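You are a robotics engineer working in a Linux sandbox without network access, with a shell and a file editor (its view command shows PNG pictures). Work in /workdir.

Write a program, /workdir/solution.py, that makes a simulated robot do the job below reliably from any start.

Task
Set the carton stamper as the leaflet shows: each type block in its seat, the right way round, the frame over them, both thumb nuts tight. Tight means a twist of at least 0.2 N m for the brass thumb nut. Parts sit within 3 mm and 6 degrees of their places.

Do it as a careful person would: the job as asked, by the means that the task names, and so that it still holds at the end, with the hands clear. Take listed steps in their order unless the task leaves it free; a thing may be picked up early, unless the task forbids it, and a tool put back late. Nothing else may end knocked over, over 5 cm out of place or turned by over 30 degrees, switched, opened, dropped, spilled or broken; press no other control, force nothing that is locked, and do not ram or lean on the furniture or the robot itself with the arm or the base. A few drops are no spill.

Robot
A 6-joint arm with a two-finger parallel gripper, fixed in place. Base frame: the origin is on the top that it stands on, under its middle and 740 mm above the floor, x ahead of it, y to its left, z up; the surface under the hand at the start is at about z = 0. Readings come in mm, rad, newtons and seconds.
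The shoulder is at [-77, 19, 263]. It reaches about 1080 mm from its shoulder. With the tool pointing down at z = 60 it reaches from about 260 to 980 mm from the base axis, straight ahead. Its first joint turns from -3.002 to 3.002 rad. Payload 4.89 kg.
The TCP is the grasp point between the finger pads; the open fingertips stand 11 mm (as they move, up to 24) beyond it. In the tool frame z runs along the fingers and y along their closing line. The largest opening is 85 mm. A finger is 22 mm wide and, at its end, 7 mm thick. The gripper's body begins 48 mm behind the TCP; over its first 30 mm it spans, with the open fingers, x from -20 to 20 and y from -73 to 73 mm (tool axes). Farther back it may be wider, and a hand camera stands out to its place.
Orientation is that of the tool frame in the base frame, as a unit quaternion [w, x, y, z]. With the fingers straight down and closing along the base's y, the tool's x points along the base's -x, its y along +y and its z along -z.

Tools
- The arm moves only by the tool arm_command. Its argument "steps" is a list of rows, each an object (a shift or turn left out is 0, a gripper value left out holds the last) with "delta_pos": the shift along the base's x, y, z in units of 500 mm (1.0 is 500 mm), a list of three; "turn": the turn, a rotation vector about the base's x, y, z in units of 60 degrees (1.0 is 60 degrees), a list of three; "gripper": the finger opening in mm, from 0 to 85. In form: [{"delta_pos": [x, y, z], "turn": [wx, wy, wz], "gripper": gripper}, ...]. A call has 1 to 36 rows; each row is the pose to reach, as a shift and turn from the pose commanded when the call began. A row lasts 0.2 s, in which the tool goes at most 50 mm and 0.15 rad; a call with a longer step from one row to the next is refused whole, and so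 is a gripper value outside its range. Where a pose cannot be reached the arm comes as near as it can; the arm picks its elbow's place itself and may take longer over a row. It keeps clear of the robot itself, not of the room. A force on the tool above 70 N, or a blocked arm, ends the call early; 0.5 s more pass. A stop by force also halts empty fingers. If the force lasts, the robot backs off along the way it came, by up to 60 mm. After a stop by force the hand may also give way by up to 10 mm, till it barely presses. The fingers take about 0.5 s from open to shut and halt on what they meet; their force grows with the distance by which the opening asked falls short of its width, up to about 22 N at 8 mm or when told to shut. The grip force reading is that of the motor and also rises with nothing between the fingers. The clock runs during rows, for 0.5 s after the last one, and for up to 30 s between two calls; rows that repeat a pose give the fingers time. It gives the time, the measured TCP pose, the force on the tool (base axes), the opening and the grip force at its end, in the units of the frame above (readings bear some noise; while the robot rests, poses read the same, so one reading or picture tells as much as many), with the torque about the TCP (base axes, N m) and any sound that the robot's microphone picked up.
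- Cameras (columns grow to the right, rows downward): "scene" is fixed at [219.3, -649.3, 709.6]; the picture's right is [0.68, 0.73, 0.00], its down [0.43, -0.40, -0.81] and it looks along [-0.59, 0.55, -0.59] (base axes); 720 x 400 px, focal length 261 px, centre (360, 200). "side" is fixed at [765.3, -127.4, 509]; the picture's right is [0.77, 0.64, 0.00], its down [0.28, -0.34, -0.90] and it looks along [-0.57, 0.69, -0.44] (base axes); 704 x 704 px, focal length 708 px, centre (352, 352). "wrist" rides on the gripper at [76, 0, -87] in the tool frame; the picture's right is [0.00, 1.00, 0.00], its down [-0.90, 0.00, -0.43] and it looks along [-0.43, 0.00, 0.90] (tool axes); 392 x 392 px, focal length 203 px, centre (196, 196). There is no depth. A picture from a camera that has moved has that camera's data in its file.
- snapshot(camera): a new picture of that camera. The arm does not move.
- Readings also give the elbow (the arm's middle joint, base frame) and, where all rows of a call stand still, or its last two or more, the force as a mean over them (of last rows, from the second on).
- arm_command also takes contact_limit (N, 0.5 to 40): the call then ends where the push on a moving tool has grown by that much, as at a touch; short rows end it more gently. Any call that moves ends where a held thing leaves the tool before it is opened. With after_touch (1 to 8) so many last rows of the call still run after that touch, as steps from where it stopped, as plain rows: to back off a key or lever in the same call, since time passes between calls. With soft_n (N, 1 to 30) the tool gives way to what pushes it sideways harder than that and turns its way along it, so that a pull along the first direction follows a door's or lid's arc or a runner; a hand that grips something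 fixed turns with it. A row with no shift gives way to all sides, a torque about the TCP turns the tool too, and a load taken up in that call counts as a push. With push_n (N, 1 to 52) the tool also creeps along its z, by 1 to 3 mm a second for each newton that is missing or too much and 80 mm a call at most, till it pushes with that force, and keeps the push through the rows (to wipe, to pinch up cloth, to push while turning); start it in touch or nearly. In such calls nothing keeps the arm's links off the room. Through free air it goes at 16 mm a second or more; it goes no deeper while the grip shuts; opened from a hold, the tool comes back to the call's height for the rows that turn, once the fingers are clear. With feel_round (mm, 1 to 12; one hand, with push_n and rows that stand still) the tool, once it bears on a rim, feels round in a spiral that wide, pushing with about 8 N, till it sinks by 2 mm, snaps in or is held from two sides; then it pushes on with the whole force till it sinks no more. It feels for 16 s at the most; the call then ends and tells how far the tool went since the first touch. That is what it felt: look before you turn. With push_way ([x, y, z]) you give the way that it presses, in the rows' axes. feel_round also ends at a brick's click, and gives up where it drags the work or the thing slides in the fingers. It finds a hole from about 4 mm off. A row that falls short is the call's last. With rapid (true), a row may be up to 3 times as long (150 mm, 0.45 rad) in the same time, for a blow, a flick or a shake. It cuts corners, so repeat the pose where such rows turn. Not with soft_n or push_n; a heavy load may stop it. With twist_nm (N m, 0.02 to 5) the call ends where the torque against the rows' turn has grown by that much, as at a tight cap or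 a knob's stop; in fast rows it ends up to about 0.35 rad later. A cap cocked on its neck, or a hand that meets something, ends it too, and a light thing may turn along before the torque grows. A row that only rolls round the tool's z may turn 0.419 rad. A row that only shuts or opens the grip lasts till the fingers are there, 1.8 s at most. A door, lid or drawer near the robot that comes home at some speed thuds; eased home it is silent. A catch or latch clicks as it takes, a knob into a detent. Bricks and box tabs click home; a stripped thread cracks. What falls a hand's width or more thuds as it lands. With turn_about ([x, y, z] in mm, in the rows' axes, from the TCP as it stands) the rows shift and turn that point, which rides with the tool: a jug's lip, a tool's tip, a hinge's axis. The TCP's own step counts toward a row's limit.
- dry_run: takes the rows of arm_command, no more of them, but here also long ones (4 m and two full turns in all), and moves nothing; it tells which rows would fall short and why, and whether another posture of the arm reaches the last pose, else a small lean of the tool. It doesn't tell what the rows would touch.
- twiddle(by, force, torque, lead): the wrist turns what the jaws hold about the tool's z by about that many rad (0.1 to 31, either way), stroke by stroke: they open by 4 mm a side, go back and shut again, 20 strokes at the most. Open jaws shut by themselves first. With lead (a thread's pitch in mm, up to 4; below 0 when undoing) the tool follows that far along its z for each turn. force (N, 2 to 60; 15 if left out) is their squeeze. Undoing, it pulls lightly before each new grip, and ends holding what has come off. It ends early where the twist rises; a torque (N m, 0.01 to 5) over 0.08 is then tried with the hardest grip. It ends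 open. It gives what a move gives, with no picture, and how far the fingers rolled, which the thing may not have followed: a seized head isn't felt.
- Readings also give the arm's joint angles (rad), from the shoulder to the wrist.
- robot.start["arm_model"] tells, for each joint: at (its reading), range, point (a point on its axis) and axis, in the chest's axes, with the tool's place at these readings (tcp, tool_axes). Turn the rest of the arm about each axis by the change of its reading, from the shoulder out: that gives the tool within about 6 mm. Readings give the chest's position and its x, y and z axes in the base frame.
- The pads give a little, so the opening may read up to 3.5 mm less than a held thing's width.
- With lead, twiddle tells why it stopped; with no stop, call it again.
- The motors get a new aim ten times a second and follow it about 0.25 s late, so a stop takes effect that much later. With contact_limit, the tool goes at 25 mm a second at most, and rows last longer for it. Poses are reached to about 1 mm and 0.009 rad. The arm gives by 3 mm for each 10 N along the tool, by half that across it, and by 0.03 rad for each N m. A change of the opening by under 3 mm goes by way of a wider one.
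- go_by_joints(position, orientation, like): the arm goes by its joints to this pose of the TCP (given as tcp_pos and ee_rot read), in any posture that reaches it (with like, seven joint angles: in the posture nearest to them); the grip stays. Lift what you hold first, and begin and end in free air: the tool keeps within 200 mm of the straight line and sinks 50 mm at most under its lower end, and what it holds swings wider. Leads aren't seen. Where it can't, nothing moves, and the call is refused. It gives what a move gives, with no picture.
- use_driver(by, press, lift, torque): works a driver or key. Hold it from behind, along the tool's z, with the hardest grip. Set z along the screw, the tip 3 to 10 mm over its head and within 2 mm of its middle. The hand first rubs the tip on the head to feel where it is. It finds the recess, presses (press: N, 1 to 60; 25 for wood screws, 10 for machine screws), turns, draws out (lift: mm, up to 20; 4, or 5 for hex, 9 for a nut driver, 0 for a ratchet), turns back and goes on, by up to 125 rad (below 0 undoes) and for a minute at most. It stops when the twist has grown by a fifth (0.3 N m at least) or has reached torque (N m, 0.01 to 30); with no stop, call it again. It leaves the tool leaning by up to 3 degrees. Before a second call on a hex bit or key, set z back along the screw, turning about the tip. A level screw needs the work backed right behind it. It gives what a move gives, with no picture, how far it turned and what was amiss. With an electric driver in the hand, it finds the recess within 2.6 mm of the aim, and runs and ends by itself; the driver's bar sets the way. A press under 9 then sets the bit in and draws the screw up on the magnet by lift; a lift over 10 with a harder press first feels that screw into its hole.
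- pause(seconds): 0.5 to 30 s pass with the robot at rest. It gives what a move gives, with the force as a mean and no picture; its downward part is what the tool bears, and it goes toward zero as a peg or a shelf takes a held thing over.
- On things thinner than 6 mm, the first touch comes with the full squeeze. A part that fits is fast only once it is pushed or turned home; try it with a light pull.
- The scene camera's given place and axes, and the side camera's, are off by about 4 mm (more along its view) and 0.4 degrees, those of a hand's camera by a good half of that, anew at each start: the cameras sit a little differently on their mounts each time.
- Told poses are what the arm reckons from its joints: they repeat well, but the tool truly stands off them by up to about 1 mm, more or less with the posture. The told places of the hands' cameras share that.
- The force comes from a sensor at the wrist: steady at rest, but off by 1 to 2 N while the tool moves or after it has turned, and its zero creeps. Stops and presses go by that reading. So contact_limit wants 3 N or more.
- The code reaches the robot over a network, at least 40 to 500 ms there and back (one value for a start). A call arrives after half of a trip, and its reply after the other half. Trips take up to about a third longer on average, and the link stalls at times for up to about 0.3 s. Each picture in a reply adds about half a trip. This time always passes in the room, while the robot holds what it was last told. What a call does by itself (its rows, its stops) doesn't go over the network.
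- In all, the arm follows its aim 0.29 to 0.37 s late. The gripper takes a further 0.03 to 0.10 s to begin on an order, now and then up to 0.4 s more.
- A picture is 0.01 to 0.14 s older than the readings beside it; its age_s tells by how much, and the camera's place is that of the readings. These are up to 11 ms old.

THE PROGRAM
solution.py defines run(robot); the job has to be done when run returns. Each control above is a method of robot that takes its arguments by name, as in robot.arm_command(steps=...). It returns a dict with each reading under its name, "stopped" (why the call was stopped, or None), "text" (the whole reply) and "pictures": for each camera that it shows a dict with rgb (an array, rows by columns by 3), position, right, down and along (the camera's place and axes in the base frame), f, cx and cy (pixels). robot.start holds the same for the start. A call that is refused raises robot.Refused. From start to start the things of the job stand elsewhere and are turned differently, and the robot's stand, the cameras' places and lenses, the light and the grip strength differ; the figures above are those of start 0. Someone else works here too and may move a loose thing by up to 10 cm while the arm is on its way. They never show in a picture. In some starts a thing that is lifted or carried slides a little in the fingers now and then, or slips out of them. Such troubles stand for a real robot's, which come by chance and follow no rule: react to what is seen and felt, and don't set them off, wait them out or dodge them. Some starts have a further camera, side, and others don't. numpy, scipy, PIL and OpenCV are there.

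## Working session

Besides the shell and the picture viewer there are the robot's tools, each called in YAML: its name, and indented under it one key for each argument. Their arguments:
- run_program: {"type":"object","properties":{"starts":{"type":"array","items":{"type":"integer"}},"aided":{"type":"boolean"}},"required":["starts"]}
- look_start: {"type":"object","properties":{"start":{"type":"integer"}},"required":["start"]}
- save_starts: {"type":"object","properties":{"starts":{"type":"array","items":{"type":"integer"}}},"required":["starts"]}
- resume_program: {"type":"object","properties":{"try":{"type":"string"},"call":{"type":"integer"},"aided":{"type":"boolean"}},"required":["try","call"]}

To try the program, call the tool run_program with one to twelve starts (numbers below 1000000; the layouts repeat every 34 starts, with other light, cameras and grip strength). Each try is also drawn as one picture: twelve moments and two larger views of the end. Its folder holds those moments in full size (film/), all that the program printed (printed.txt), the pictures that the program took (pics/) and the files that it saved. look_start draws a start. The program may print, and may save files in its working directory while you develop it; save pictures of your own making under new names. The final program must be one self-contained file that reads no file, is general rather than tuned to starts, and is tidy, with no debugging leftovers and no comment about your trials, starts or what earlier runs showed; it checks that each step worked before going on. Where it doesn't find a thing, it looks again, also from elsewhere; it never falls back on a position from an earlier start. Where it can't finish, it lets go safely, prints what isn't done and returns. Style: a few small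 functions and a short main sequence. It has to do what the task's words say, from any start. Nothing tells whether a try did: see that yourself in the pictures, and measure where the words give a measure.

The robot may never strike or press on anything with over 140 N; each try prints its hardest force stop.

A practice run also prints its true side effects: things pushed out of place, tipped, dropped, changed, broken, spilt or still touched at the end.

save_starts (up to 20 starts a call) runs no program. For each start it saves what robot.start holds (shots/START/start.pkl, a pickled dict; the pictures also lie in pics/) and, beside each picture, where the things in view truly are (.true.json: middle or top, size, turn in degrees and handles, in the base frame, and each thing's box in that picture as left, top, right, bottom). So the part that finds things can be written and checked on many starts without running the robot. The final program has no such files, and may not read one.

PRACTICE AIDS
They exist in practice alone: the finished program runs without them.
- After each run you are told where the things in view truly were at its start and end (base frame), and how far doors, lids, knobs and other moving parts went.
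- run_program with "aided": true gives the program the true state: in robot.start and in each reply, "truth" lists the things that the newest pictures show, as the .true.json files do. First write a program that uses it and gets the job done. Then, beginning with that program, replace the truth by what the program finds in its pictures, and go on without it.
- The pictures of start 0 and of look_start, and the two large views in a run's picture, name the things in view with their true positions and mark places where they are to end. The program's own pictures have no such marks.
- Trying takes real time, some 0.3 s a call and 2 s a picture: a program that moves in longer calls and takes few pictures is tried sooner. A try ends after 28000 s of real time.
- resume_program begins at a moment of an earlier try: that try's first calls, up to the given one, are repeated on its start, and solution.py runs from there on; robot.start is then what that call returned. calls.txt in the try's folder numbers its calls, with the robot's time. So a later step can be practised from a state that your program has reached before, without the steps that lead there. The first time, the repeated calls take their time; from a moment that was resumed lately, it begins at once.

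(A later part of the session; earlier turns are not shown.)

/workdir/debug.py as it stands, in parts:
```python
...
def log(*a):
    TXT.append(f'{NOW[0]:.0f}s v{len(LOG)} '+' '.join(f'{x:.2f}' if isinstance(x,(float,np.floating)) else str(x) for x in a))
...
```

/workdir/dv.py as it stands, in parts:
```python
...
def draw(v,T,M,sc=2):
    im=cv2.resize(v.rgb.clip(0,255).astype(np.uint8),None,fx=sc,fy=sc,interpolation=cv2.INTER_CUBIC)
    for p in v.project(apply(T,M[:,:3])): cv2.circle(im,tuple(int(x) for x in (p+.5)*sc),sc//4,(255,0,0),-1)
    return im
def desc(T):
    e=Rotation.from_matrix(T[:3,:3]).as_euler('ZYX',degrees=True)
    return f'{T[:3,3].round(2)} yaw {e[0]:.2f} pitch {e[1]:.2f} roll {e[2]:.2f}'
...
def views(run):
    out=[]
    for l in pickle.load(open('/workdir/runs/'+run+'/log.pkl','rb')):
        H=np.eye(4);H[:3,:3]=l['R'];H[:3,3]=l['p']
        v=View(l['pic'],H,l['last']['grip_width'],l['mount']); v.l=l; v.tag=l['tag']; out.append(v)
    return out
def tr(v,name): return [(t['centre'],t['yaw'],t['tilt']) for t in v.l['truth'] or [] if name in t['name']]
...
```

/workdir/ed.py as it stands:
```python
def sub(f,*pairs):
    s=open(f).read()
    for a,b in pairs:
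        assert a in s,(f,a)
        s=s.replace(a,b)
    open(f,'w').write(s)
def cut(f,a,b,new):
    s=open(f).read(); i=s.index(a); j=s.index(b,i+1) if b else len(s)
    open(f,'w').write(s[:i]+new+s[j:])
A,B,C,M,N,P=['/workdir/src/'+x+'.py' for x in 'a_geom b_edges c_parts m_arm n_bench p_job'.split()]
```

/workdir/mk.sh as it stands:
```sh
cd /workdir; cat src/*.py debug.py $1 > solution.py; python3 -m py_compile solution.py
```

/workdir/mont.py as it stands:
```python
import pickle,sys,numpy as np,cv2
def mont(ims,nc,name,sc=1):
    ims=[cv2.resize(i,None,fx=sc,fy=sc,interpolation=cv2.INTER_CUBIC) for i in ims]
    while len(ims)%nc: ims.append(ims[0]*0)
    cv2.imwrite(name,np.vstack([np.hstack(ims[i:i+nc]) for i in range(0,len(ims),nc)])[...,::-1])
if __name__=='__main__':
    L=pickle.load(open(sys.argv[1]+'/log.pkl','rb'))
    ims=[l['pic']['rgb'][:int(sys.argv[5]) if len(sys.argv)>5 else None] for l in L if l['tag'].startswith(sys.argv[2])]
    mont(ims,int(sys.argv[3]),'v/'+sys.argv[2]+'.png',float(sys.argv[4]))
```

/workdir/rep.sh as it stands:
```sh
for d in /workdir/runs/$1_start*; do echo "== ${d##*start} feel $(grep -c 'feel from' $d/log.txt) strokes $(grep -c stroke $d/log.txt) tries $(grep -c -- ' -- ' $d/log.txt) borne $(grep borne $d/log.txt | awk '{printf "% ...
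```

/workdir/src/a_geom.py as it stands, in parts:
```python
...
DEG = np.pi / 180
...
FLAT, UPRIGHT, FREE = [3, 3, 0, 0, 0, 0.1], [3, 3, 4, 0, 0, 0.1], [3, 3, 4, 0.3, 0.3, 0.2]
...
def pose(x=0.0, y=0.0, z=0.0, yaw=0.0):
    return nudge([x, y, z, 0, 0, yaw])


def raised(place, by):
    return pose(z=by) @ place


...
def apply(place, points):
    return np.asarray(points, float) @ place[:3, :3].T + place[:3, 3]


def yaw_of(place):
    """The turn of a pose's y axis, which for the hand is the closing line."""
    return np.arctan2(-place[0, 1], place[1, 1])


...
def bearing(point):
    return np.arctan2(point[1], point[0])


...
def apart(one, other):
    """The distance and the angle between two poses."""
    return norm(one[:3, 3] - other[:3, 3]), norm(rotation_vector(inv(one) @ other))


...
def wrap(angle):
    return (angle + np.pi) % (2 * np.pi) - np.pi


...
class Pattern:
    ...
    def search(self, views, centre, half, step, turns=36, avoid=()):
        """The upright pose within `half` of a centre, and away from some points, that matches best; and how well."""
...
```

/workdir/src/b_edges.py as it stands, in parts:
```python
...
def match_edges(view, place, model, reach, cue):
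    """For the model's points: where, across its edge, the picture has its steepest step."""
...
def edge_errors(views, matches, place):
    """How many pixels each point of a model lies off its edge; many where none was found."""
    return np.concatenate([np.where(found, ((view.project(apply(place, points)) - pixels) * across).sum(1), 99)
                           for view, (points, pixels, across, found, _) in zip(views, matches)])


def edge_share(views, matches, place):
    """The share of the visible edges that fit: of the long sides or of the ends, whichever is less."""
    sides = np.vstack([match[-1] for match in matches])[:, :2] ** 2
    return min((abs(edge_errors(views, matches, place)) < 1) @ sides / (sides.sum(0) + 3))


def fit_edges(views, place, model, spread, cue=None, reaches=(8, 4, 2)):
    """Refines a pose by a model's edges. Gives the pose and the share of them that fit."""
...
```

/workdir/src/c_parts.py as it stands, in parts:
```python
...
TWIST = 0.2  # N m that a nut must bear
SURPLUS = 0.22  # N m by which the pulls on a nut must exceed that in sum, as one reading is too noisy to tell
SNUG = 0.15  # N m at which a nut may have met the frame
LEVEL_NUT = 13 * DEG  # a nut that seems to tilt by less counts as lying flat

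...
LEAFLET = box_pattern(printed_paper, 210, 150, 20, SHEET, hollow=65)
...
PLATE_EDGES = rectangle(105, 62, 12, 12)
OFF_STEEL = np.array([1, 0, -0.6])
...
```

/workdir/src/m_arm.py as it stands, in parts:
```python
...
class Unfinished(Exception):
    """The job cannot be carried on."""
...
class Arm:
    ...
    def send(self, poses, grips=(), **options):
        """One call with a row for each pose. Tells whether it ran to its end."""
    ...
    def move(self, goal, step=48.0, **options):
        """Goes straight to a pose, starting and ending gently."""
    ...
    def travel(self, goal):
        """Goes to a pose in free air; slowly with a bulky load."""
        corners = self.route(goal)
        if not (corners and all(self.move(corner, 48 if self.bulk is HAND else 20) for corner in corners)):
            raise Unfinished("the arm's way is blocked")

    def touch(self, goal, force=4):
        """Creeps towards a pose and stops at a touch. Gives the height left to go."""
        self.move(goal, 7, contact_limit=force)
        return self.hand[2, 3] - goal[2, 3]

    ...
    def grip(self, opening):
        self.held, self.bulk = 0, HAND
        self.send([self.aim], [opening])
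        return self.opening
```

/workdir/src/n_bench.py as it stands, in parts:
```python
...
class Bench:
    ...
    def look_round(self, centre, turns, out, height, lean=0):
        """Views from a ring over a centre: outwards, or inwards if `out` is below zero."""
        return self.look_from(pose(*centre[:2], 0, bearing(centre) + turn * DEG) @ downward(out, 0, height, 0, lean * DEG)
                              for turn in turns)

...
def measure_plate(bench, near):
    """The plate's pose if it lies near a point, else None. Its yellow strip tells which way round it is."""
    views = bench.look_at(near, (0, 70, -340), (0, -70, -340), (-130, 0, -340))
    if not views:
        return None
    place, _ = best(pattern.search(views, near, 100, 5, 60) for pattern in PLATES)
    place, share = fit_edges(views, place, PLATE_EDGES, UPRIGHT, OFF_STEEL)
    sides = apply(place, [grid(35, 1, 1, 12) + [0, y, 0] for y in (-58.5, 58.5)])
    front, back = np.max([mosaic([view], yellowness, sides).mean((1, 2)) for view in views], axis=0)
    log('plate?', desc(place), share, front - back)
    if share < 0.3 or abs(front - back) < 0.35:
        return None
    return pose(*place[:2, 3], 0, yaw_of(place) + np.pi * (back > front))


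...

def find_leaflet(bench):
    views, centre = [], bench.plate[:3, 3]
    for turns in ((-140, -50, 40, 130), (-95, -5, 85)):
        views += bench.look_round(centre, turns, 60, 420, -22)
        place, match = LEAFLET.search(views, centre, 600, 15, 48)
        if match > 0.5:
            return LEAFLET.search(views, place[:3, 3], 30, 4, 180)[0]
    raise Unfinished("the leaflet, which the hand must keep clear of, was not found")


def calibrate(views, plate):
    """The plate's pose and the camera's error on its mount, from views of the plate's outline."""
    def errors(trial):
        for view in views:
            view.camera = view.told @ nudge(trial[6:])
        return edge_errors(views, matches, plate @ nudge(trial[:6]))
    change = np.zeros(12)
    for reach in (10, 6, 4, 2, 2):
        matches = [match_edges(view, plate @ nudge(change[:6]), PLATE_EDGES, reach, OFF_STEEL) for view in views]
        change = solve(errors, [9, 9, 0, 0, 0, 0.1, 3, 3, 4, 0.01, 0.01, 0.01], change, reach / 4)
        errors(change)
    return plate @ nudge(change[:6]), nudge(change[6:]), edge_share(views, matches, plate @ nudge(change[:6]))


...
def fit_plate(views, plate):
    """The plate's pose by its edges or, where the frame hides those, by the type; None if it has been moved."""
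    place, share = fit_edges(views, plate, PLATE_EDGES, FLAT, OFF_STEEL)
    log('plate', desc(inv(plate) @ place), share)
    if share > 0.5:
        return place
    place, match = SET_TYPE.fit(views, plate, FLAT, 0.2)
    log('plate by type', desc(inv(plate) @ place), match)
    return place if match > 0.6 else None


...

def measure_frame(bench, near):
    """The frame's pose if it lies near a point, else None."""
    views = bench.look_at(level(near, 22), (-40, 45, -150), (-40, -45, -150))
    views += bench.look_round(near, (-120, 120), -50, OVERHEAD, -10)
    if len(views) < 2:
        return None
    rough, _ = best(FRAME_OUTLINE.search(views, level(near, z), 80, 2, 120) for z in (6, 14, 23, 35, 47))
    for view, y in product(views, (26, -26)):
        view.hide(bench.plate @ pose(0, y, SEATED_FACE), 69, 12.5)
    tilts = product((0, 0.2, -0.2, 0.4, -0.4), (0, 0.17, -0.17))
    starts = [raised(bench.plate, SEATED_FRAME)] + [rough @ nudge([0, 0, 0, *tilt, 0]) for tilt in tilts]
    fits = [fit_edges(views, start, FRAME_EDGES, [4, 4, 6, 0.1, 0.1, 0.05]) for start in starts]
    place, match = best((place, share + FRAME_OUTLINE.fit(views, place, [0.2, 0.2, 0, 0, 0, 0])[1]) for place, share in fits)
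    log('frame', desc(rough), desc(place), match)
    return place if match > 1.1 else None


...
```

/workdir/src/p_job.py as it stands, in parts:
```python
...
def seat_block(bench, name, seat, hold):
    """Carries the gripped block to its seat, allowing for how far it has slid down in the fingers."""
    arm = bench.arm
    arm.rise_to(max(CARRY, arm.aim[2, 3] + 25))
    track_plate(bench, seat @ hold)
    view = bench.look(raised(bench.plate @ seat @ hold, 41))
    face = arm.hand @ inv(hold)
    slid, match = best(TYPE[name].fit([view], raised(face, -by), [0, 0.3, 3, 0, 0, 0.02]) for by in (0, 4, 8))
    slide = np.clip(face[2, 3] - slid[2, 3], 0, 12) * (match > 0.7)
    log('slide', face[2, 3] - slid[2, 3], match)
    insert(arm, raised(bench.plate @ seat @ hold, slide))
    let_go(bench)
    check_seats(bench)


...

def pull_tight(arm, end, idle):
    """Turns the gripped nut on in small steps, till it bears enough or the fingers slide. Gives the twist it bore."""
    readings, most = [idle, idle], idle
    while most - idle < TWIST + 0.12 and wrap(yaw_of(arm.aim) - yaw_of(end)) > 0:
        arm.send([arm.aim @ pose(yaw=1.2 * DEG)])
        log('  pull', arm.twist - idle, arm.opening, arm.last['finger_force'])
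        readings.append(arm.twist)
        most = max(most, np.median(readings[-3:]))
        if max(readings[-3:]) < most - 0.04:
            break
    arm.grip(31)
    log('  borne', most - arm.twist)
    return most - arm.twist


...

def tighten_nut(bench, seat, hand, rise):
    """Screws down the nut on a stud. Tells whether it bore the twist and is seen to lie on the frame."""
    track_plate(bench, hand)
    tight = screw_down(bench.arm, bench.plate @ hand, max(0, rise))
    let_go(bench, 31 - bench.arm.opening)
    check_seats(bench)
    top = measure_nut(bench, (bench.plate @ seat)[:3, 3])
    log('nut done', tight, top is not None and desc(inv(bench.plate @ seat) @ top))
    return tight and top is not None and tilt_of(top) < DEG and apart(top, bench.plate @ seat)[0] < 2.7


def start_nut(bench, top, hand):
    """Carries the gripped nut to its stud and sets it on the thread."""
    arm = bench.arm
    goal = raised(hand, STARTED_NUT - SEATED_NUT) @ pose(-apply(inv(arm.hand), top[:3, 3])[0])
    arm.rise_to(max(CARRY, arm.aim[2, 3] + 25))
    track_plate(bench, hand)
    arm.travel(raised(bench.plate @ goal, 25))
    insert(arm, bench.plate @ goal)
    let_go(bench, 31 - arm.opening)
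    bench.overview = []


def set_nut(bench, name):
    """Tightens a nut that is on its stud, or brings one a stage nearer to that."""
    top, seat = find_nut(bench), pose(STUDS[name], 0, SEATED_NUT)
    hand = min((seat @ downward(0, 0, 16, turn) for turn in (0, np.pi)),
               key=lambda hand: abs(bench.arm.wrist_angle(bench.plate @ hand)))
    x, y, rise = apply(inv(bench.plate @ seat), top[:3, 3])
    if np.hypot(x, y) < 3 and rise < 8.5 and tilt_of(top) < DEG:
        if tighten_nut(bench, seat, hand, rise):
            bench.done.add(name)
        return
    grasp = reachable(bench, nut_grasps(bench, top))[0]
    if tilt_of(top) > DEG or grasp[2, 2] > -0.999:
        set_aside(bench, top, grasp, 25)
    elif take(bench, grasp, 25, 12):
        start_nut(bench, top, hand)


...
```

run_program:
  starts: [48,53,58,59,60]
  aided: true

```text
start 48: the program ran to its end; ended at 1465 s after 1011 calls; force stops 0; side effects: none; picture: runs/045_start48/film.png
truly, at the start (base frame, mm): steel stamp plate middle [192.0, 451.0, 19.0], turned 1.0 degrees; arrows block middle [3.0, 740.0, 16.0], turned 72.0 degrees; letter t block middle [262.0, 672.0, 21.0], turned 90.0 degrees; letter o block middle [195.0, 625.0, 21.0], turned 90.0 degrees; letter l block middle [190.0, 775.0, 21.0], turned 75.0 degrees; figure five block middle [261.0, 624.0, 21.0], turned 90.0 degrees; figure three block middle [142.0, 709.0, 21.0], turned -58.0 degrees; figure seven block middle [262.0, 768.0, 21.0], turned 90.0 degrees; figure two block middle [103.0, 556.0, 16.0], turned 21.0 degrees; figure four block middle [262.0, 720.0, 21.0], turned 90.0 degrees; silver clamping frame middle [162.0, 210.0, 27.0], turned 90.0 degrees; brass thumb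 nut middle [338.0, 223.0, 7.0], turned 105.0 degrees; brass thumb nut middle [304.0, 339.0, 7.0], turned 160.0 degrees; carton stamper leaflet middle [-72.0, 471.0, 133.0], turned 91.0 degrees
truly, at the end (base frame, mm): steel stamp plate middle [191.0, 450.0, 19.0], turned 1.0 degrees; arrows block middle [148.0, 475.0, 28.0], turned 1.0 degrees; letter t block middle [191.0, 476.0, 28.0], turned 1.0 degrees; letter o block middle [220.0, 477.0, 28.0], turned -179.0 degrees; letter l block middle [249.0, 477.0, 28.0], turned 1.0 degrees; figure five block middle [134.0, 423.0, 28.0], turned 1.0 degrees; figure three block middle [163.0, 424.0, 28.0], turned 1.0 degrees; figure seven block middle [192.0, 424.0, 28.0], turned 1.0 degrees; figure two block middle [221.0, 425.0, 28.0], turned 1.0 degrees; figure four block middle [249.0, 425.0, 28.0], turned 1.0 degrees; silver clamping frame middle [192.0, 450.0, 30.0], turned 1.0 degrees; brass thumb nut middle [280.0, 451.0, 32.0], turned -49.0 degrees; brass thumb nut middle [102.0, 448.0, 32.0], turned 115.0 degrees; figure one block middle [196.0, 673.0, 21.0], turned 90.0 degrees; wooden type tray middle [196.0, 697.0, 6.0], turned 90.0 degrees; carton stamper leaflet middle [-72.0, 471.0, 133.0], turned 91.0 degrees
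The stamper is set.

start 53: the program ran to its end; ended at 1741 s after 1002 calls; force stops 0; side effects: none; picture: runs/045_start53/film.png
truly, at the start (base frame, mm): steel stamp plate middle [301.0, 483.0, 19.0], turned 14.0 degrees; arrows block middle [131.0, 745.0, 21.0], turned 92.0 degrees; letter t block middle [265.0, 677.0, 21.0], turned 92.0 degrees; letter o block middle [142.0, 508.0, 16.0], turned -32.0 degrees; letter l block middle [196.0, 771.0, 21.0], turned 92.0 degrees; figure five block middle [266.0, 629.0, 21.0], turned 92.0 degrees; figure three block middle [198.0, 723.0, 21.0], turned 92.0 degrees; figure seven block middle [262.0, 773.0, 21.0], turned 92.0 degrees; figure two block middle [124.0, 415.0, 16.0], turned 170.0 degrees; figure four block middle [263.0, 725.0, 21.0], turned 92.0 degrees; silver clamping frame middle [162.0, 210.0, 27.0], turned 90.0 degrees; brass thumb nut middle [252.0, 179.0, 15.0], turned -39.0 degrees; brass thumb nut middle [404.0, 345.0, 7.0], turned 174.0 degrees; figure one block middle [199.0, 675.0, 21.0], turned 92.0 degrees; wooden type tray middle [198.0, 699.0, 6.0], turned 92.0 degrees; carton stamper leaflet middle [-107.0, 431.0, 133.0], turned 86.0 degrees
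truly, at the end (base frame, mm): steel stamp plate middle [300.0, 483.0, 19.0], turned 14.0 degrees; arrows block middle [252.0, 497.0, 28.0], turned 15.0 degrees; letter t block middle [294.0, 508.0, 28.0], turned 14.0 degrees; letter o block middle [322.0, 515.0, 28.0], turned -166.0 degrees; letter l block middle [350.0, 522.0, 28.0], turned 15.0 degrees; figure five block middle [251.0, 444.0, 28.0], turned 14.0 degrees; figure three block middle [279.0, 450.0, 28.0], turned 14.0 degrees; figure seven block middle [306.0, 458.0, 28.0], turned 14.0 degrees; figure two block middle [335.0, 465.0, 28.0], turned 14.0 degrees; figure four block middle [362.0, 471.0, 28.0], turned 14.0 degrees; silver clamping frame middle [300.0, 482.0, 30.0], turned 14.0 degrees; brass thumb nut middle [214.0, 461.0, 32.0], turned 124.0 degrees; brass thumb nut middle [386.0, 505.0, 32.0], turned -177.0 degrees; figure one block middle [199.0, 675.0, 21.0], turned 92.0 degrees; wooden type tray middle [198.0, 699.0, 6.0], turned 92.0 degrees; wooden parts board middle [200.0, 210.0, 9.0], turned 90.0 degrees
The stamper is set.

start 58: the program ran to its end; ended at 1311 s after 968 calls; force stops 0; side effects: none; picture: runs/045_start58/film.png
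truly, at the start (base frame, mm): steel stamp plate middle [246.0, 456.0, 19.0], turned -36.0 degrees; arrows block middle [122.0, 736.0, 21.0], turned 90.0 degrees; letter t block middle [268.0, 665.0, 21.0], turned -143.0 degrees; letter o block middle [188.0, 616.0, 21.0], turned 90.0 degrees; letter l block middle [188.0, 760.0, 21.0], turned 90.0 degrees; figure five block middle [376.0, 613.0, 16.0], turned 97.0 degrees; figure three block middle [188.0, 712.0, 21.0], turned 90.0 degrees; figure seven block middle [447.0, 706.0, 16.0], turned 168.0 degrees; figure two block middle [122.0, 616.0, 21.0], turned 90.0 degrees; figure four block middle [254.0, 712.0, 21.0], turned 90.0 degrees; silver clamping frame middle [159.0, 207.0, 27.0], turned 84.0 degrees; brass thumb nut middle [274.0, 98.0, 15.0], turned -94.0 degrees; brass thumb nut middle [266.0, 265.0, 15.0], turned -96.0 degrees; wooden parts board middle [196.0, 203.0, 9.0], turned 84.0 degrees
truly, at the end (base frame, mm): steel stamp plate middle [245.0, 457.0, 19.0], turned -36.0 degrees; arrows block middle [225.0, 503.0, 28.0], turned -35.0 degrees; letter t block middle [260.0, 477.0, 28.0], turned -36.0 degrees; letter o block middle [284.0, 460.0, 28.0], turned -36.0 degrees; letter l block middle [307.0, 444.0, 28.0], turned -36.0 degrees; figure five block middle [183.0, 469.0, 28.0], turned -36.0 degrees; figure three block middle [206.0, 453.0, 28.0], turned -36.0 degrees; figure seven block middle [230.0, 436.0, 28.0], turned -36.0 degrees; figure two block middle [254.0, 418.0, 28.0], turned -36.0 degrees; figure four block middle [277.0, 402.0, 28.0], turned -36.0 degrees; silver clamping frame middle [244.0, 457.0, 30.0], turned 145.0 degrees; brass thumb nut middle [173.0, 508.0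, 32.0], turned -118.0 degrees; brass thumb nut middle [317.0, 405.0, 32.0], turned -175.0 degrees; figure one block middle [188.0, 664.0, 21.0], turned 90.0 degrees; wooden type tray middle [188.0, 688.0, 6.0], turned 90.0 degrees; wooden parts board middle [196.0, 203.0, 9.0], turned 84.0 degrees
The stamper is set.

start 59: the program ran to its end; ended at 1580 s after 1034 calls; force stops 0; side effects: none; picture: runs/045_start59/film.png
truly, at the start (base frame, mm): steel stamp plate middle [218.0, 449.0, 19.0], turned 93.0 degrees; arrows block middle [175.0, 619.0, 21.0], turned 63.0 degrees; letter t block middle [214.0, 754.0, 21.0], turned 180.0 degrees; letter o block middle [262.0, 688.0, 21.0], turned 180.0 degrees; letter l block middle [118.0, 688.0, 21.0], turned 180.0 degrees; figure five block middle [380.0, 603.0, 16.0], turned -8.0 degrees; figure three block middle [166.0, 688.0, 21.0], turned 180.0 degrees; figure seven block middle [118.0, 754.0, 21.0], turned 180.0 degrees; figure two block middle [104.0, 543.0, 16.0], turned 56.0 degrees; figure four block middle [333.0, 753.0, 16.0], turned -86.0 degrees; silver clamping frame middle [162.0, 210.0, 27.0], turned 90.0 degrees; brass thumb nut middle [244.0, 132.0, 15.0], turned -80.0 degrees; brass thumb nut middle [348.0, 362.0, 7.0], turned -131.0 degrees; figure one block middle [214.0, 688.0, 21.0], turned 180.0 degrees; wooden type tray middle [190.0, 688.0, 6.0], turned 180.0 degrees; carton stamper leaflet middle [-89.0, 493.0, 133.0], turned 80.0 degrees
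truly, at the end (base frame, mm): steel stamp plate middle [217.0, 449.0, 19.0], turned 93.0 degrees; arrows block middle [194.0, 404.0, 28.0], turned 93.0 degrees; letter t block middle [191.0, 448.0, 28.0], turned 94.0 degrees; letter o block middle [190.0, 477.0, 28.0], turned -87.0 degrees; letter l block middle [189.0, 505.0, 28.0], turned 93.0 degrees; figure five block middle [246.0, 393.0, 28.0], turned 93.0 degrees; figure three block middle [245.0, 422.0, 28.0], turned 93.0 degrees; figure seven block middle [243.0, 450.0, 28.0], turned 93.0 degrees; figure two block middle [242.0, 479.0, 28.0], turned 93.0 degrees; figure four block middle [240.0, 508.0, 28.0], turned 93.0 degrees; silver clamping frame middle [218.0, 449.0, 30.0], turned 94.0 degrees; brass thumb nut middle [223.0, 360.0, 32.0], turned -161.0 degrees; brass thumb nut middle [212.0, 538.0, 32.0], turned 160.0 degrees; wooden parts board middle [200.0, 210.0, 9.0], turned 90.0 degrees; figure one block middle [214.0, 688.0, 21.0], turned 180.0 degrees; wooden type tray middle [190.0, 688.0, 6.0], turned 180.0 degrees
The stamper is set.

start 60: the program ran to its end; ended at 1445 s after 889 calls; force stops 0; side effects: none; picture: runs/045_start60/film.png
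truly, at the start (base frame, mm): steel stamp plate middle [277.0, 466.0, 19.0], turned -176.0 degrees; arrows block middle [124.0, 736.0, 21.0], turned 90.0 degrees; letter t block middle [254.0, 641.0, 21.0], turned 118.0 degrees; letter o block middle [177.0, 613.0, 21.0], turned -57.0 degrees; letter l block middle [190.0, 760.0, 21.0], turned 90.0 degrees; figure five block middle [392.0, 585.0, 16.0], turned 122.0 degrees; figure three block middle [190.0, 712.0, 21.0], turned 90.0 degrees; figure seven block middle [370.0, 714.0, 16.0], turned -65.0 degrees; figure two block middle [124.0, 616.0, 21.0], turned 90.0 degrees; figure four block middle [256.0, 712.0, 21.0], turned 90.0 degrees; silver clamping frame middle [165.0, 219.0, 27.0], turned 86.0 degrees; brass thumb nut middle [356.0, 254.0, 7.0], turned 159.0 degrees; brass thumb nut middle [301.0, 307.0, 15.0], turned 174.0 degrees; wooden parts board middle [203.0, 216.0, 9.0], turned 86.0 degrees
truly, at the end (base frame, mm): steel stamp plate middle [276.0, 465.0, 19.0], turned -175.0 degrees; arrows block middle [321.0, 443.0, 28.0], turned -175.0 degrees; letter t block middle [278.0, 440.0, 28.0], turned -175.0 degrees; letter o block middle [250.0, 436.0, 28.0], turned -175.0 degrees; letter l block middle [221.0, 434.0, 28.0], turned -175.0 degrees; figure five block middle [331.0, 496.0, 28.0], turned -175.0 degrees; figure three block middle [303.0, 494.0, 28.0], turned -175.0 degrees; figure seven block middle [274.0, 491.0, 28.0], turned -175.0 degrees; figure two block middle [245.0, 489.0, 28.0], turned -175.0 degrees; figure four block middle [216.0, 486.0, 28.0], turned -175.0 degrees; silver clamping frame middle [277.0, 464.0, 30.0], turned 5.0 degrees; brass thumb nut middle [187.0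, 457.0, 32.0], turned 111.0 degrees; brass thumb nut middle [365.0, 473.0, 32.0], turned 135.0 degrees; figure one block middle [190.0, 664.0, 21.0], turned 90.0 degrees; wooden type tray middle [190.0, 688.0, 6.0], turned 90.0 degrees
The stamper is set.
```

```bash
cd /workdir && sh rep.sh 045 110
```

```text
== 48 feel 1 strokes 103 tries 17 borne 0.28 0.30 0.29 0.29 0.28 0.29  grip 21.40 left 5.70 
114s v23 !! slipped L [250.5 478.7 92.3] y-178.3 p0.1 r-179.8
330s v56 !! set aside [369.3 526.4 39.4] y145.4 p-10.9 r-179.8 0.00
== 53 feel 3 strokes 110 tries 16 borne 0.31 0.33 0.35 0.17 0.15 0.10 0.05 0.35  grip 43.80 left 5.69 
1233s v132 !! set aside [358.3 342.6 30. ] y134.9 p-10.9 r179.8 0.00
== 58 feel 2 strokes 101 tries 16 borne 0.30 0.41 0.33 0.28 0.32  grip 31.00 left 4.94 
968s v133 !! set aside [379.6 529.2 30.5] y145.5 p-22.2 r179.7 0.00
== 59 feel 4 strokes 103 tries 17 borne 0.32 0.35 0.39 0.22 0.22  grip 30.00 left 4.61 
190s v33 !! plate lost
402s v68 !! block gone 2
1187s v150 !! set aside [ 88.4 454.6 30.9] y171.1 p-21.9 r179.7 0.00
== 60 feel 3 strokes 104 tries 15 borne 0.35 0.27 0.31 0.40  grip 34.50 left 4.88 
```

```bash
cd /workdir && cat > pulls.py <<'E'
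import sys
for r in sys.argv[1:]:
    out=r
    for l in open(f'runs/{r}/log.txt'):
        w=l.split()
        if len(w)<3: continue
        if w[2]=='stroke' and w[4]=='False': out+=f'\n{w[3]} sp{w[5]} {w[6]}:'
        if w[2]=='pull': out+=f' {float(w[3])*100:.0f}'
        if w[2]=='borne': out+=f' => {w[3]}'
    print(out)
E
python3 pulls.py 045_start53 045_start59 045_start58; grep -B5 -A4 'plate lost' runs/045_start59/log.txt | cut -c1-100; python3 - <<'E'
from dv import *
V=views('045_start59')
mont([draw(V[i],V[i].l['plate'],PLATE_EDGES,2)[:600] for i in (32,37)],2,'v/a.png',0.6)
E
```

```text
045_start53
51 sp0.17 -0.15: 16 20 21 21 18 24 22 25 29 30 34 26 30 27 17 24 19 => 0.31
52 sp0.17 -0.34: 31 33 35 => 0.33
51 sp0.08 -0.14: 14 19 23 15 20 28 31 30 35 36 => 0.35
52 sp0.19 -0.27: 20 19 19 17 14 8 9 => 0.17
53 sp0.15 -0.27: 10 14 13 12 10 6 4 -1 => 0.15
54 sp0.14 -0.23: 12 9 6 8 4 -1 -8 => 0.10
55 sp0.09 -0.17: 12 6 5 2 -5 -7 => 0.05
56 sp0.16 -0.18: 21 22 13 23 30 24 26 33 27 29 30 36 37 => 0.35
045_start59
50 sp0.08 -0.09: 12 12 22 19 26 16 23 28 28 33 39 => 0.32
51 sp0.16 -0.28: 19 25 33 27 42 => 0.35
48 sp0.09 0.03: 15 13 18 24 27 20 29 33 27 24 24 38 42 => 0.39
49 sp0.16 -0.16: 22 21 19 18 15 17 16 16 11 => 0.22
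50 sp0.15 -0.17: 27 23 22 20 19 19 21 18 17 14 => 0.22
045_start58
48 sp0.13 -0.09: 13 13 15 15 18 19 20 19 28 26 22 31 28 31 33 35 => 0.30
49 sp0.17 -0.25: 17 23 28 39 40 => 0.41
48 sp0.17 -0.12: 11 14 16 18 17 19 19 23 23 22 29 34 30 37 => 0.33
49 sp0.13 -0.08: 33 27 28 27 26 20 23 22 => 0.28
50 sp0.08 -0.06: 32 21 30 28 27 22 20 21 => 0.32
174s v30 plate [0.1 0.1 0. ] y-0.1 p0.0 r0.0 0.71
176s v31 slide -0.27 0.80
180s v31 inserted [-0.2 -0.  -0.8] y0.2 p0.2 r-0.0
190s v33 plate [-0.  0.  0.] y0.1 p0.0 r0.0 0.50
190s v33 plate by type [-0.1  0.2  0. ] y-0.4 p0.0 r0.0 0.36
190s v33 !! plate lost
203s v37 plate? [218.3 450.2  -0. ] y93.3 p0.0 r0.0 0.75 0.67
209s v39 plate [-0.4 -0.4  0. ] y-0.0 p0.0 r0.0 0.50
209s v39 check L [-0.3 -0.4  0.4] y0.1 p0.0 r0.0 0.92
209s v39 check O [ 0.1 -0.1  0.6] y-1.1 p0.0 r0.0 0.94
```

View /workdir/v/a.png

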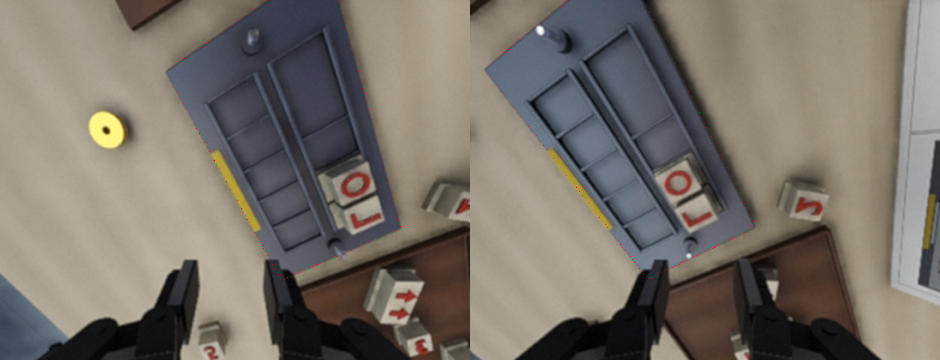

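```bash
cd /workdir && python3 - <<'E'
from ed import *
cut(P,'def pull_tight','def tighten_nut','''def pull(arm, end, idle):
    """Turns the gripped nut on in small steps, till it bears plenty or the fingers slide on it.

    Gives the greatest twist read and the pose where that was, or no pose if the stroke came to its end first.
    """
    readings, most, peak = [idle, idle], idle, None
    while wrap(yaw_of(arm.aim) - yaw_of(end)) > 0:
        arm.send([arm.aim @ pose(yaw=1.2 * DEG)])
        log('  pull', arm.twist - idle, arm.opening, arm.last['finger_force'])
        readings = [*readings[-2:], arm.twist]
        if np.median(readings) > most:
            most, peak = np.median(readings), arm.aim
        if most - idle > TWIST + 0.12 or (most - idle > TWIST and max(readings) < most - 0.04):
            return most, peak
    return most, None


def pull_tight(arm, end, idle):
    """Pulls on the gripped nut again and again. Tells whether it proved tight, and what the opened hand reads."""
    surplus = 0
    for _ in range(12):
        arm.grip(0)
        most, peak = pull(arm, end, idle)
        arm.grip(NUT_OPENING)
        idle = arm.twist
        log('  borne', most - idle)
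        surplus += most - idle - TWIST
        if peak is None or most - idle < TWIST or surplus > SURPLUS:
            break
        arm.move(peak @ pose(yaw=-6 * DEG))
    return surplus > SURPLUS, idle


def screw_down(arm, grasp, rise):
    """Runs a nut down by its rise in short strokes that keep the fingers off the blocks. Tells if it is tight."""
    arm.grip(NUT_OPENING)
    arm.travel(raised(grasp, 35))
    if arm.touch(raised(grasp, rise)) > 3:
        return False
    idle = arm.twist
    for stroke in range(int(9 * rise) + 25):
        left = max(0, rise - stroke / 9)
        middle = raised(grasp, left)
        turned = [middle @ pose(yaw=angle * DEG) for angle in np.linspace(-20, 20, 5 if left > 1.2 else 13)]
        arm.send([arm.aim, middle] + turned[:1] * 3, [NUT_OPENING] * 4 + [0])
        spare = idle + SNUG - arm.twist
        free = spare > 0.03 and arm.send(turned[1:], twist_nm=spare) and arm.twist < idle + SNUG
        log('stroke', stroke, free, spare, arm.twist - idle, arm.opening, arm.last['contact_force'])
        if arm.opening < 20:
            return False
        if not free:
            tight, idle = pull_tight(arm, middle @ pose(yaw=26 * DEG), idle)
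            if tight:
                return True
            arm.move(middle)
    return False


''')
sub(P,("31 - bench.arm.opening","NUT_OPENING - bench.arm.opening"),("31 - arm.opening","NUT_OPENING - arm.opening"),("grasp, 25)","grasp, NUT_WIDTH)"),("grasp, 25, 12)","grasp, NUT_WIDTH, 12)"))
sub(C,("LEVEL_NUT =","NUT_WIDTH, NUT_OPENING = 25, 31  # across a nut's head, and between fingers that are clear of it\nLEVEL_NUT ="))
E
cat > t32.py <<'E'
from dv import *
import os
rng=np.random.default_rng(0); R=[];Bad=[]
for r in sorted(os.listdir('runs')):
    if r[:3] in('040','044','045'):
        V=views(r); i=0
        while V[i].tag!='measure_frame':
            if V[i].tag=='track_plate':
                vs=[V[i]] if V[i].hand[2,3]<100 else V[i:i+2]
                p=V[i+len(vs)].l['plate']
                M=[match_edges(v,p,PLATE_EDGES,2,OFF_STEEL) for v in vs]; e=abs(edge_errors(vs,M,p)); sides=np.vstack([m[-1] for m in M])[:,:2]**2
                R.append((edge_share(vs,M,p),r,i,((e<1)@sides/sides.sum(0)).round(2),((e<50)@sides/sides.sum(0)).round(2)))
                if rng.random()<.5:
                    a=rng.uniform(0,6.3); d=rng.uniform(8,60); q,s=fit_edges(vs,p@pose(d*np.cos(a),d*np.sin(a),0,rng.normal()*.1*(rng.random()<.5)),PLATE_EDGES,FLAT,OFF_STEEL)
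                    if apart(p,q)[0]>1.5: Bad.append(s)
                i+=len(vs)
            else: i+=1
R.sort(key=lambda x:x[0]); print(len(R),np.percentile([x[0] for x in R],[0,1,5,25,50]).round(2)); [print(*x) for x in R[:8]]
print(len(Bad),np.sort(Bad)[-12:].round(2))
E
python3 t32.py
```

```text
325 [0.33 0.52 0.63 0.7  0.71]
0.3333333333333333 045_start48 77 [0.35 0.74] [0.4  0.76]
0.4972375690607735 045_start59 31 [0.98 0.51] [1.   0.56]
0.5054945054945055 045_start59 37 [0.97 0.51] [1.   0.55]
0.5164835164835165 045_start59 25 [0.97 0.53] [0.99 0.58]
0.5441176470588235 045_start59 73 [1.   0.55] [1.   0.56]
0.5490196078431373 045_start59 79 [0.98 0.56] [1.   0.57]
0.5566502463054187 045_start59 64 [1.   0.56] [1.   0.58]
0.5583756345177665 045_start59 13 [0.97 0.57] [0.99 0.66]
141 [0.24 0.26 0.26 0.27 0.27 0.27 0.27 0.28 0.3  0.34 0.45 0.46]
```

```bash
cd /workdir && grep -E ' v7[6-9] ' runs/045_start48/log.txt | grep -v check | cut -c1-100; sed -i 's/^OFF_STEEL = .*/OFF_STEEL = np.array([1.6, 0, -1])  # a mix of red, green and blue that grows from the plate to the table/' src/c_parts.py; python3 t32.py;  python3 - <<'E'
from dv import *
V=views('045_start48')
mont([draw(V[i],V[i+1].l['plate'],PLATE_EDGES,2)[:600] for i in (77,)],1,'v/a.png',0.9)
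E
```

```text
476s v77 block 7 [261.4 769.1  36.1] y90.4 p-6.0 r3.6 6.96 0.95 0.15
490s v78 plate [0.  0.4 0. ] y0.1 p0.0 r0.0 0.35
490s v78 plate by type [-0.1  0.4  0. ] y-0.1 p0.0 r0.0 0.65
493s v79 slide 0.29 0.92
496s v79 feel from [-0.2 -0.5 -3.1] y-0.3 p0.0 r-0.0
501s v79 inserted [-1.1 -1.7 -0.3] y0.1 p0.5 r-0.6
325 [0.54 0.58 0.65 0.7  0.71]
0.5439560439560439 045_start59 37 [0.97 0.55] [1.   0.78]
0.5659340659340659 045_start59 25 [0.98 0.58] [1.   0.71]
0.569060773480663 045_start59 31 [0.98 0.58] [1.   0.74]
0.5812807881773399 045_start59 58 [0.98 0.59] [1.   0.78]
0.5833333333333334 045_start59 73 [1.   0.59] [1.   0.72]
0.5911330049261084 045_start59 64 [1.  0.6] [1.   0.72]
0.5939086294416244 045_start59 13 [0.97 0.6 ] [0.99 0.79]
0.5980392156862745 045_start59 91 [1.   0.61] [1.   0.75]
144 [0.24 0.25 0.26 0.26 0.27 0.27 0.27 0.28 0.34 0.38 0.47 0.49]
```

View /workdir/v/a.png

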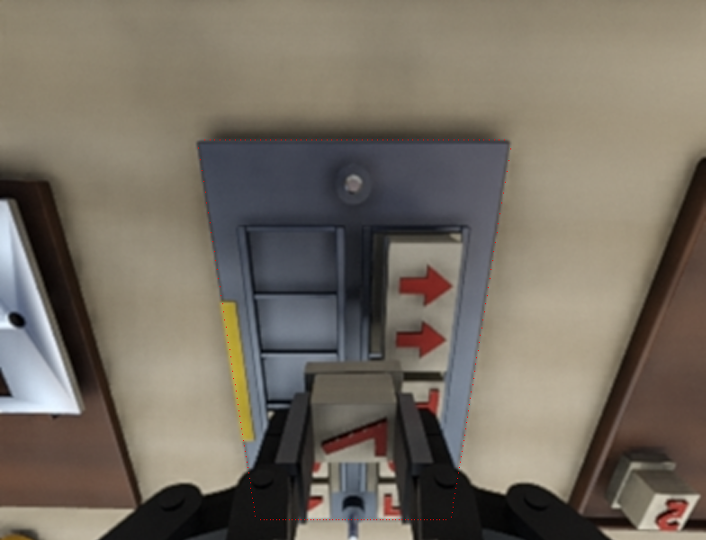

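```bash
cd /workdir && python3 - <<'E'
from ed import *
sub(N,("    if share > 0.5:\n        return place","    if share > (0.35 if apart(place, plate)[0] < 1.5 else 0.5):\n        return place"))
E
cat > t33.py <<'E'
from dv import *
import os
def log(*a): pass
S=[];D=[];LM=[]
for r in sorted(os.listdir('runs')):
    if r[:3] in('038','039','040','044','045'):
        V=views(r); idx=[i for i,v in enumerate(V) if v.tag=='get_bearings']; vs=[V[i] for i in idx[-5:]]
        p,m,s=calibrate(vs,vs[0].l['plate']); n=V[idx[-1]+1].l
        S.append((round(s,2),len(idx))); D.append([*apart(m,n['mount']),*apart(p,n['plate'])])
        vs=[v for v in V if v.tag=='find_leaflet']; LM.append((round(float(LEAFLET.search(vs,vs[0].l['plate'][:3,3],600,15,48)[1]),2),len(vs)))
print([(float(a),b) for a,b in sorted(S)[:8]]); print(np.max(D,0).round(3)); print(sorted(LM)[:8])
E
python3 t33.py; cat runs/0{38,39,40,44,45}_start*/log.txt | awk '$3=="plate?"{print $(NF-1),$NF}' | sort -n | head -5 | tr '\n' ';'; echo; cat runs/0{38,39,40,44,45}_start*/log.txt | awk '$3=="block"{print $(NF-1)}' | sort -n | head -14 | tr '\n' ' '; echo; cat runs/0{38,39,40,44,45}_start*/log.txt | awk '$3=="frame" && $4!="in" && $4!="left"{print $NF}' | sort -n | head -8 | tr '\n' ' '; echo; cat runs/0{38,39,40,44,45}_start*/log.txt | awk '$3=="check"{print $NF}' | sort -n | uniq -c | head -12 | tr -s '\n ' ' '
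```

```text
[(0.77, 5), (0.77, 5), (0.77, 5), (0.77, 5), (0.77, 5), (0.77, 5), (0.77, 5), (0.77, 5)]
[0.035 0.    0.004 0.   ]
[(0.51, 4), (0.66, 4), (0.66, 4), (0.68, 4), (0.71, 4), (0.71, 4), (0.71, 4), (0.74, 4)]
0.18 -0.25;0.23 0.29;0.28 0.60;0.41 -0.55;0.41 0.60;
0.45 0.46 0.47 0.48 0.49 0.92 0.93 0.93 0.93 0.93 0.93 0.93 0.93 0.93 
1.38 1.40 1.40 1.41 1.42 1.43 1.43 1.44 
 1 0.90 8 0.91 40 0.92 90 0.93 272 0.94 569 0.95 655 0.96 156 0.97 
```

```bash
cd /workdir && cat > t34.py <<'E'
from dv import *
import os
R=[]
for r in sorted(os.listdir('runs')):
    if r[:3] in('034','038','039','040','044','045'):
        V=views(r); vs=[v for v in V if v.tag=='find_leaflet']; c=vs[0].l['plate'][:3,3]
        p,m=LEAFLET.search(vs,c,600,15,48); t=[x for v in V for x in tr(v,'stamper leaflet')][0]; L=V[-1].l['leaflet']
        av=[p[:3,3]+[x,y,0] for x in (-80,0,80) for y in (-80,0,80)]
        e=inv(pose(*t[0][:2],0,t[1]*DEG))@L
        R.append((round(float(m),2),round(float(LEAFLET.search(vs,c,600,15,48,av)[1]),2),r,len(vs),e[:2,3].round(),round(yaw_of(e)/DEG)))
R.sort(key=lambda x:x[0]); [print(*x) for x in R[:5]]; print(max(x[1] for x in R),np.abs([x[4] for x in R]).max(0),max(abs(x[5]) for x in R))
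V=views(R[0][2]); mont([v.rgb[:290].astype(np.uint8) for v in V if v.tag=='find_leaflet'],4,'v/a.png',0.8)
E
python3 t34.py; grep -l 'plate? .* 0.18 -0.25\|plate? .* 0.23 0.29' runs/0[34]*/log.txt
```

```text
0.51 0.49 044_start55 4 [ 12. -52.] 19
0.66 0.43 038_start28 4 [6. 1.] 1
0.66 0.47 040_start40 4 [ 4. -3.] 0
0.68 0.42 038_start30 4 [ 3. -0.] 0
0.71 0.36 039_start31 4 [3. 0.] 1
0.51 [12. 52.] 19
runs/039_start1/log.txt
runs/044_start55/log.txt
```

View /workdir/v/a.png

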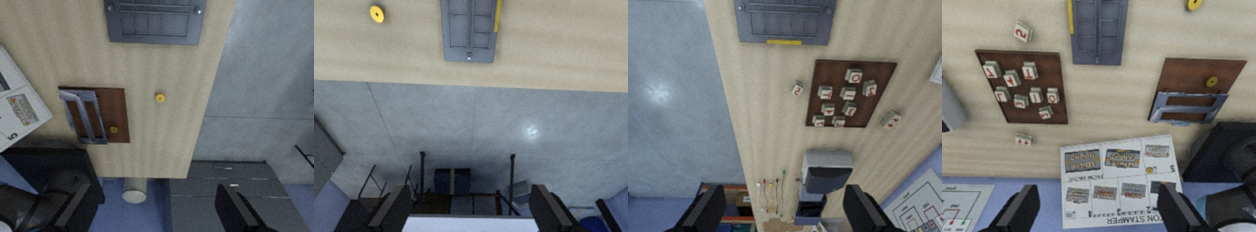

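```bash
cd /workdir && python3 - <<'E'
from ed import *
cut(N,'def find_leaflet','def calibrate','''def find_leaflet(bench):
    """Looks all round from over the plate, then straight at what seems to be the leaflet."""
    views, centre = [], bench.plate[:3, 3]
    for turns, least in (((-140, -50, 40, 130), 0.62), ((-95, -5, 85), 0.5)):
        views += bench.look_round(centre, turns, 60, 420, -30)
        rough = LEAFLET.search(views, centre, 600, 15, 48)[0][:3, 3]
        facing = (bearing(rough - centre) - bearing(centre)) / DEG
        views += bench.look_round(centre, (facing - 15, facing + 15), norm(rough - centre) - 320, 420, -28)
        rough = LEAFLET.search(views, centre, 600, 15, 48)[0][:3, 3]
        place, match = LEAFLET.search(views, rough, 30, 4, 180)
        log('leaflet', desc(place), len(views), match)
        if match > least:
            return place
    raise Unfinished("the leaflet, which the hand must keep clear of, was not found")


''')
E
cat > t35.py <<'E'
from dv import *
import os
def log(*a): R.append((round(a[2],2),round(float(a[3]),2),r,a[1][:24]))
R=[]
class B:
    def look_at(s,*a): return vs
for r in sorted(os.listdir('runs')):
    if r[:3] in('034','038','039','040','044','045'):
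        V=[v for v in views(r) if v.tag=='measure_plate']
        for k in range(0,len(V),3):
            vs=V[k:k+3]; measure_plate(B(),apply(vs[0].hand,[0,-70,340]))
R.sort(); [print(*x) for x in R[:10]]; print(min(abs(x[1]) for x in R[8:]))
E
python3 t35.py
```

```text
Traceback (most recent call last):
  File "/workdir/t35.py", line 11, in <module>
    vs=V[k:k+3]; measure_plate(B(),apply(vs[0].hand,[0,-70,340]))
                 ~~~~~~~~~~~~~^^^^^^^^^^^^^^^^^^^^^^^^^^^^^^^^^^^
  File "<string>", line 65, in measure_plate
NameError: name 'log' is not defined
```

```bash
cd /workdir && sed -i 's/^R=\[\]$/R=[]; import dv; dv.log=log/' t35.py && python3 t35.py
```

```text
0.23 -0.26 039_start1 [148.63 215.68   9.17] y
0.29 -0.17 044_start55 [156.64 211.13   8.89] y
0.43 -0.51 039_start0 [234.95 474.71  10.66] y
0.43 0.5 039_start0 [234.96 474.58  10.08] y
0.43 0.51 039_start0 [235.05 474.55  10.69] y
0.43 0.52 039_start0 [234.55 474.68   9.65] y
0.76 -0.7 034_start15 [221.25 450.28  -5.19] y
0.76 0.64 038_start27 [209.21 456.5   -1.82] y
0.76 0.67 045_start59 [218.29 450.18  -0.1 ] y
0.77 -0.95 034_start12 [269.2  456.52  -3.12] y
0.67
```

```bash
cd /workdir && python3 - <<'E'
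from ed import *
sub(N,("share < 0.3 or abs(front - back) < 0.35","share < 0.34 or abs(front - back) < 0.37"))
E
cat > leaf.py <<'E'
from dv import *
import sys
for d in sorted(glob.glob(f'runs/{sys.argv[1]}_start*')):
    V=views(d[5:]); t=[x for v in V for x in tr(v,'stamper leaflet')][0]; e=inv(pose(*t[0][:2],0,t[1]*DEG))@V[-1].l['leaflet']
    print(d[14:],e[:2,3].round(),round(yaw_of(e)/DEG),*[' '.join(l.split()[-2:]) for l in open(d+'/log.txt') if ' leaflet ' in l],end='; ')
E
sh mk.sh
```

```text
(no output)
```

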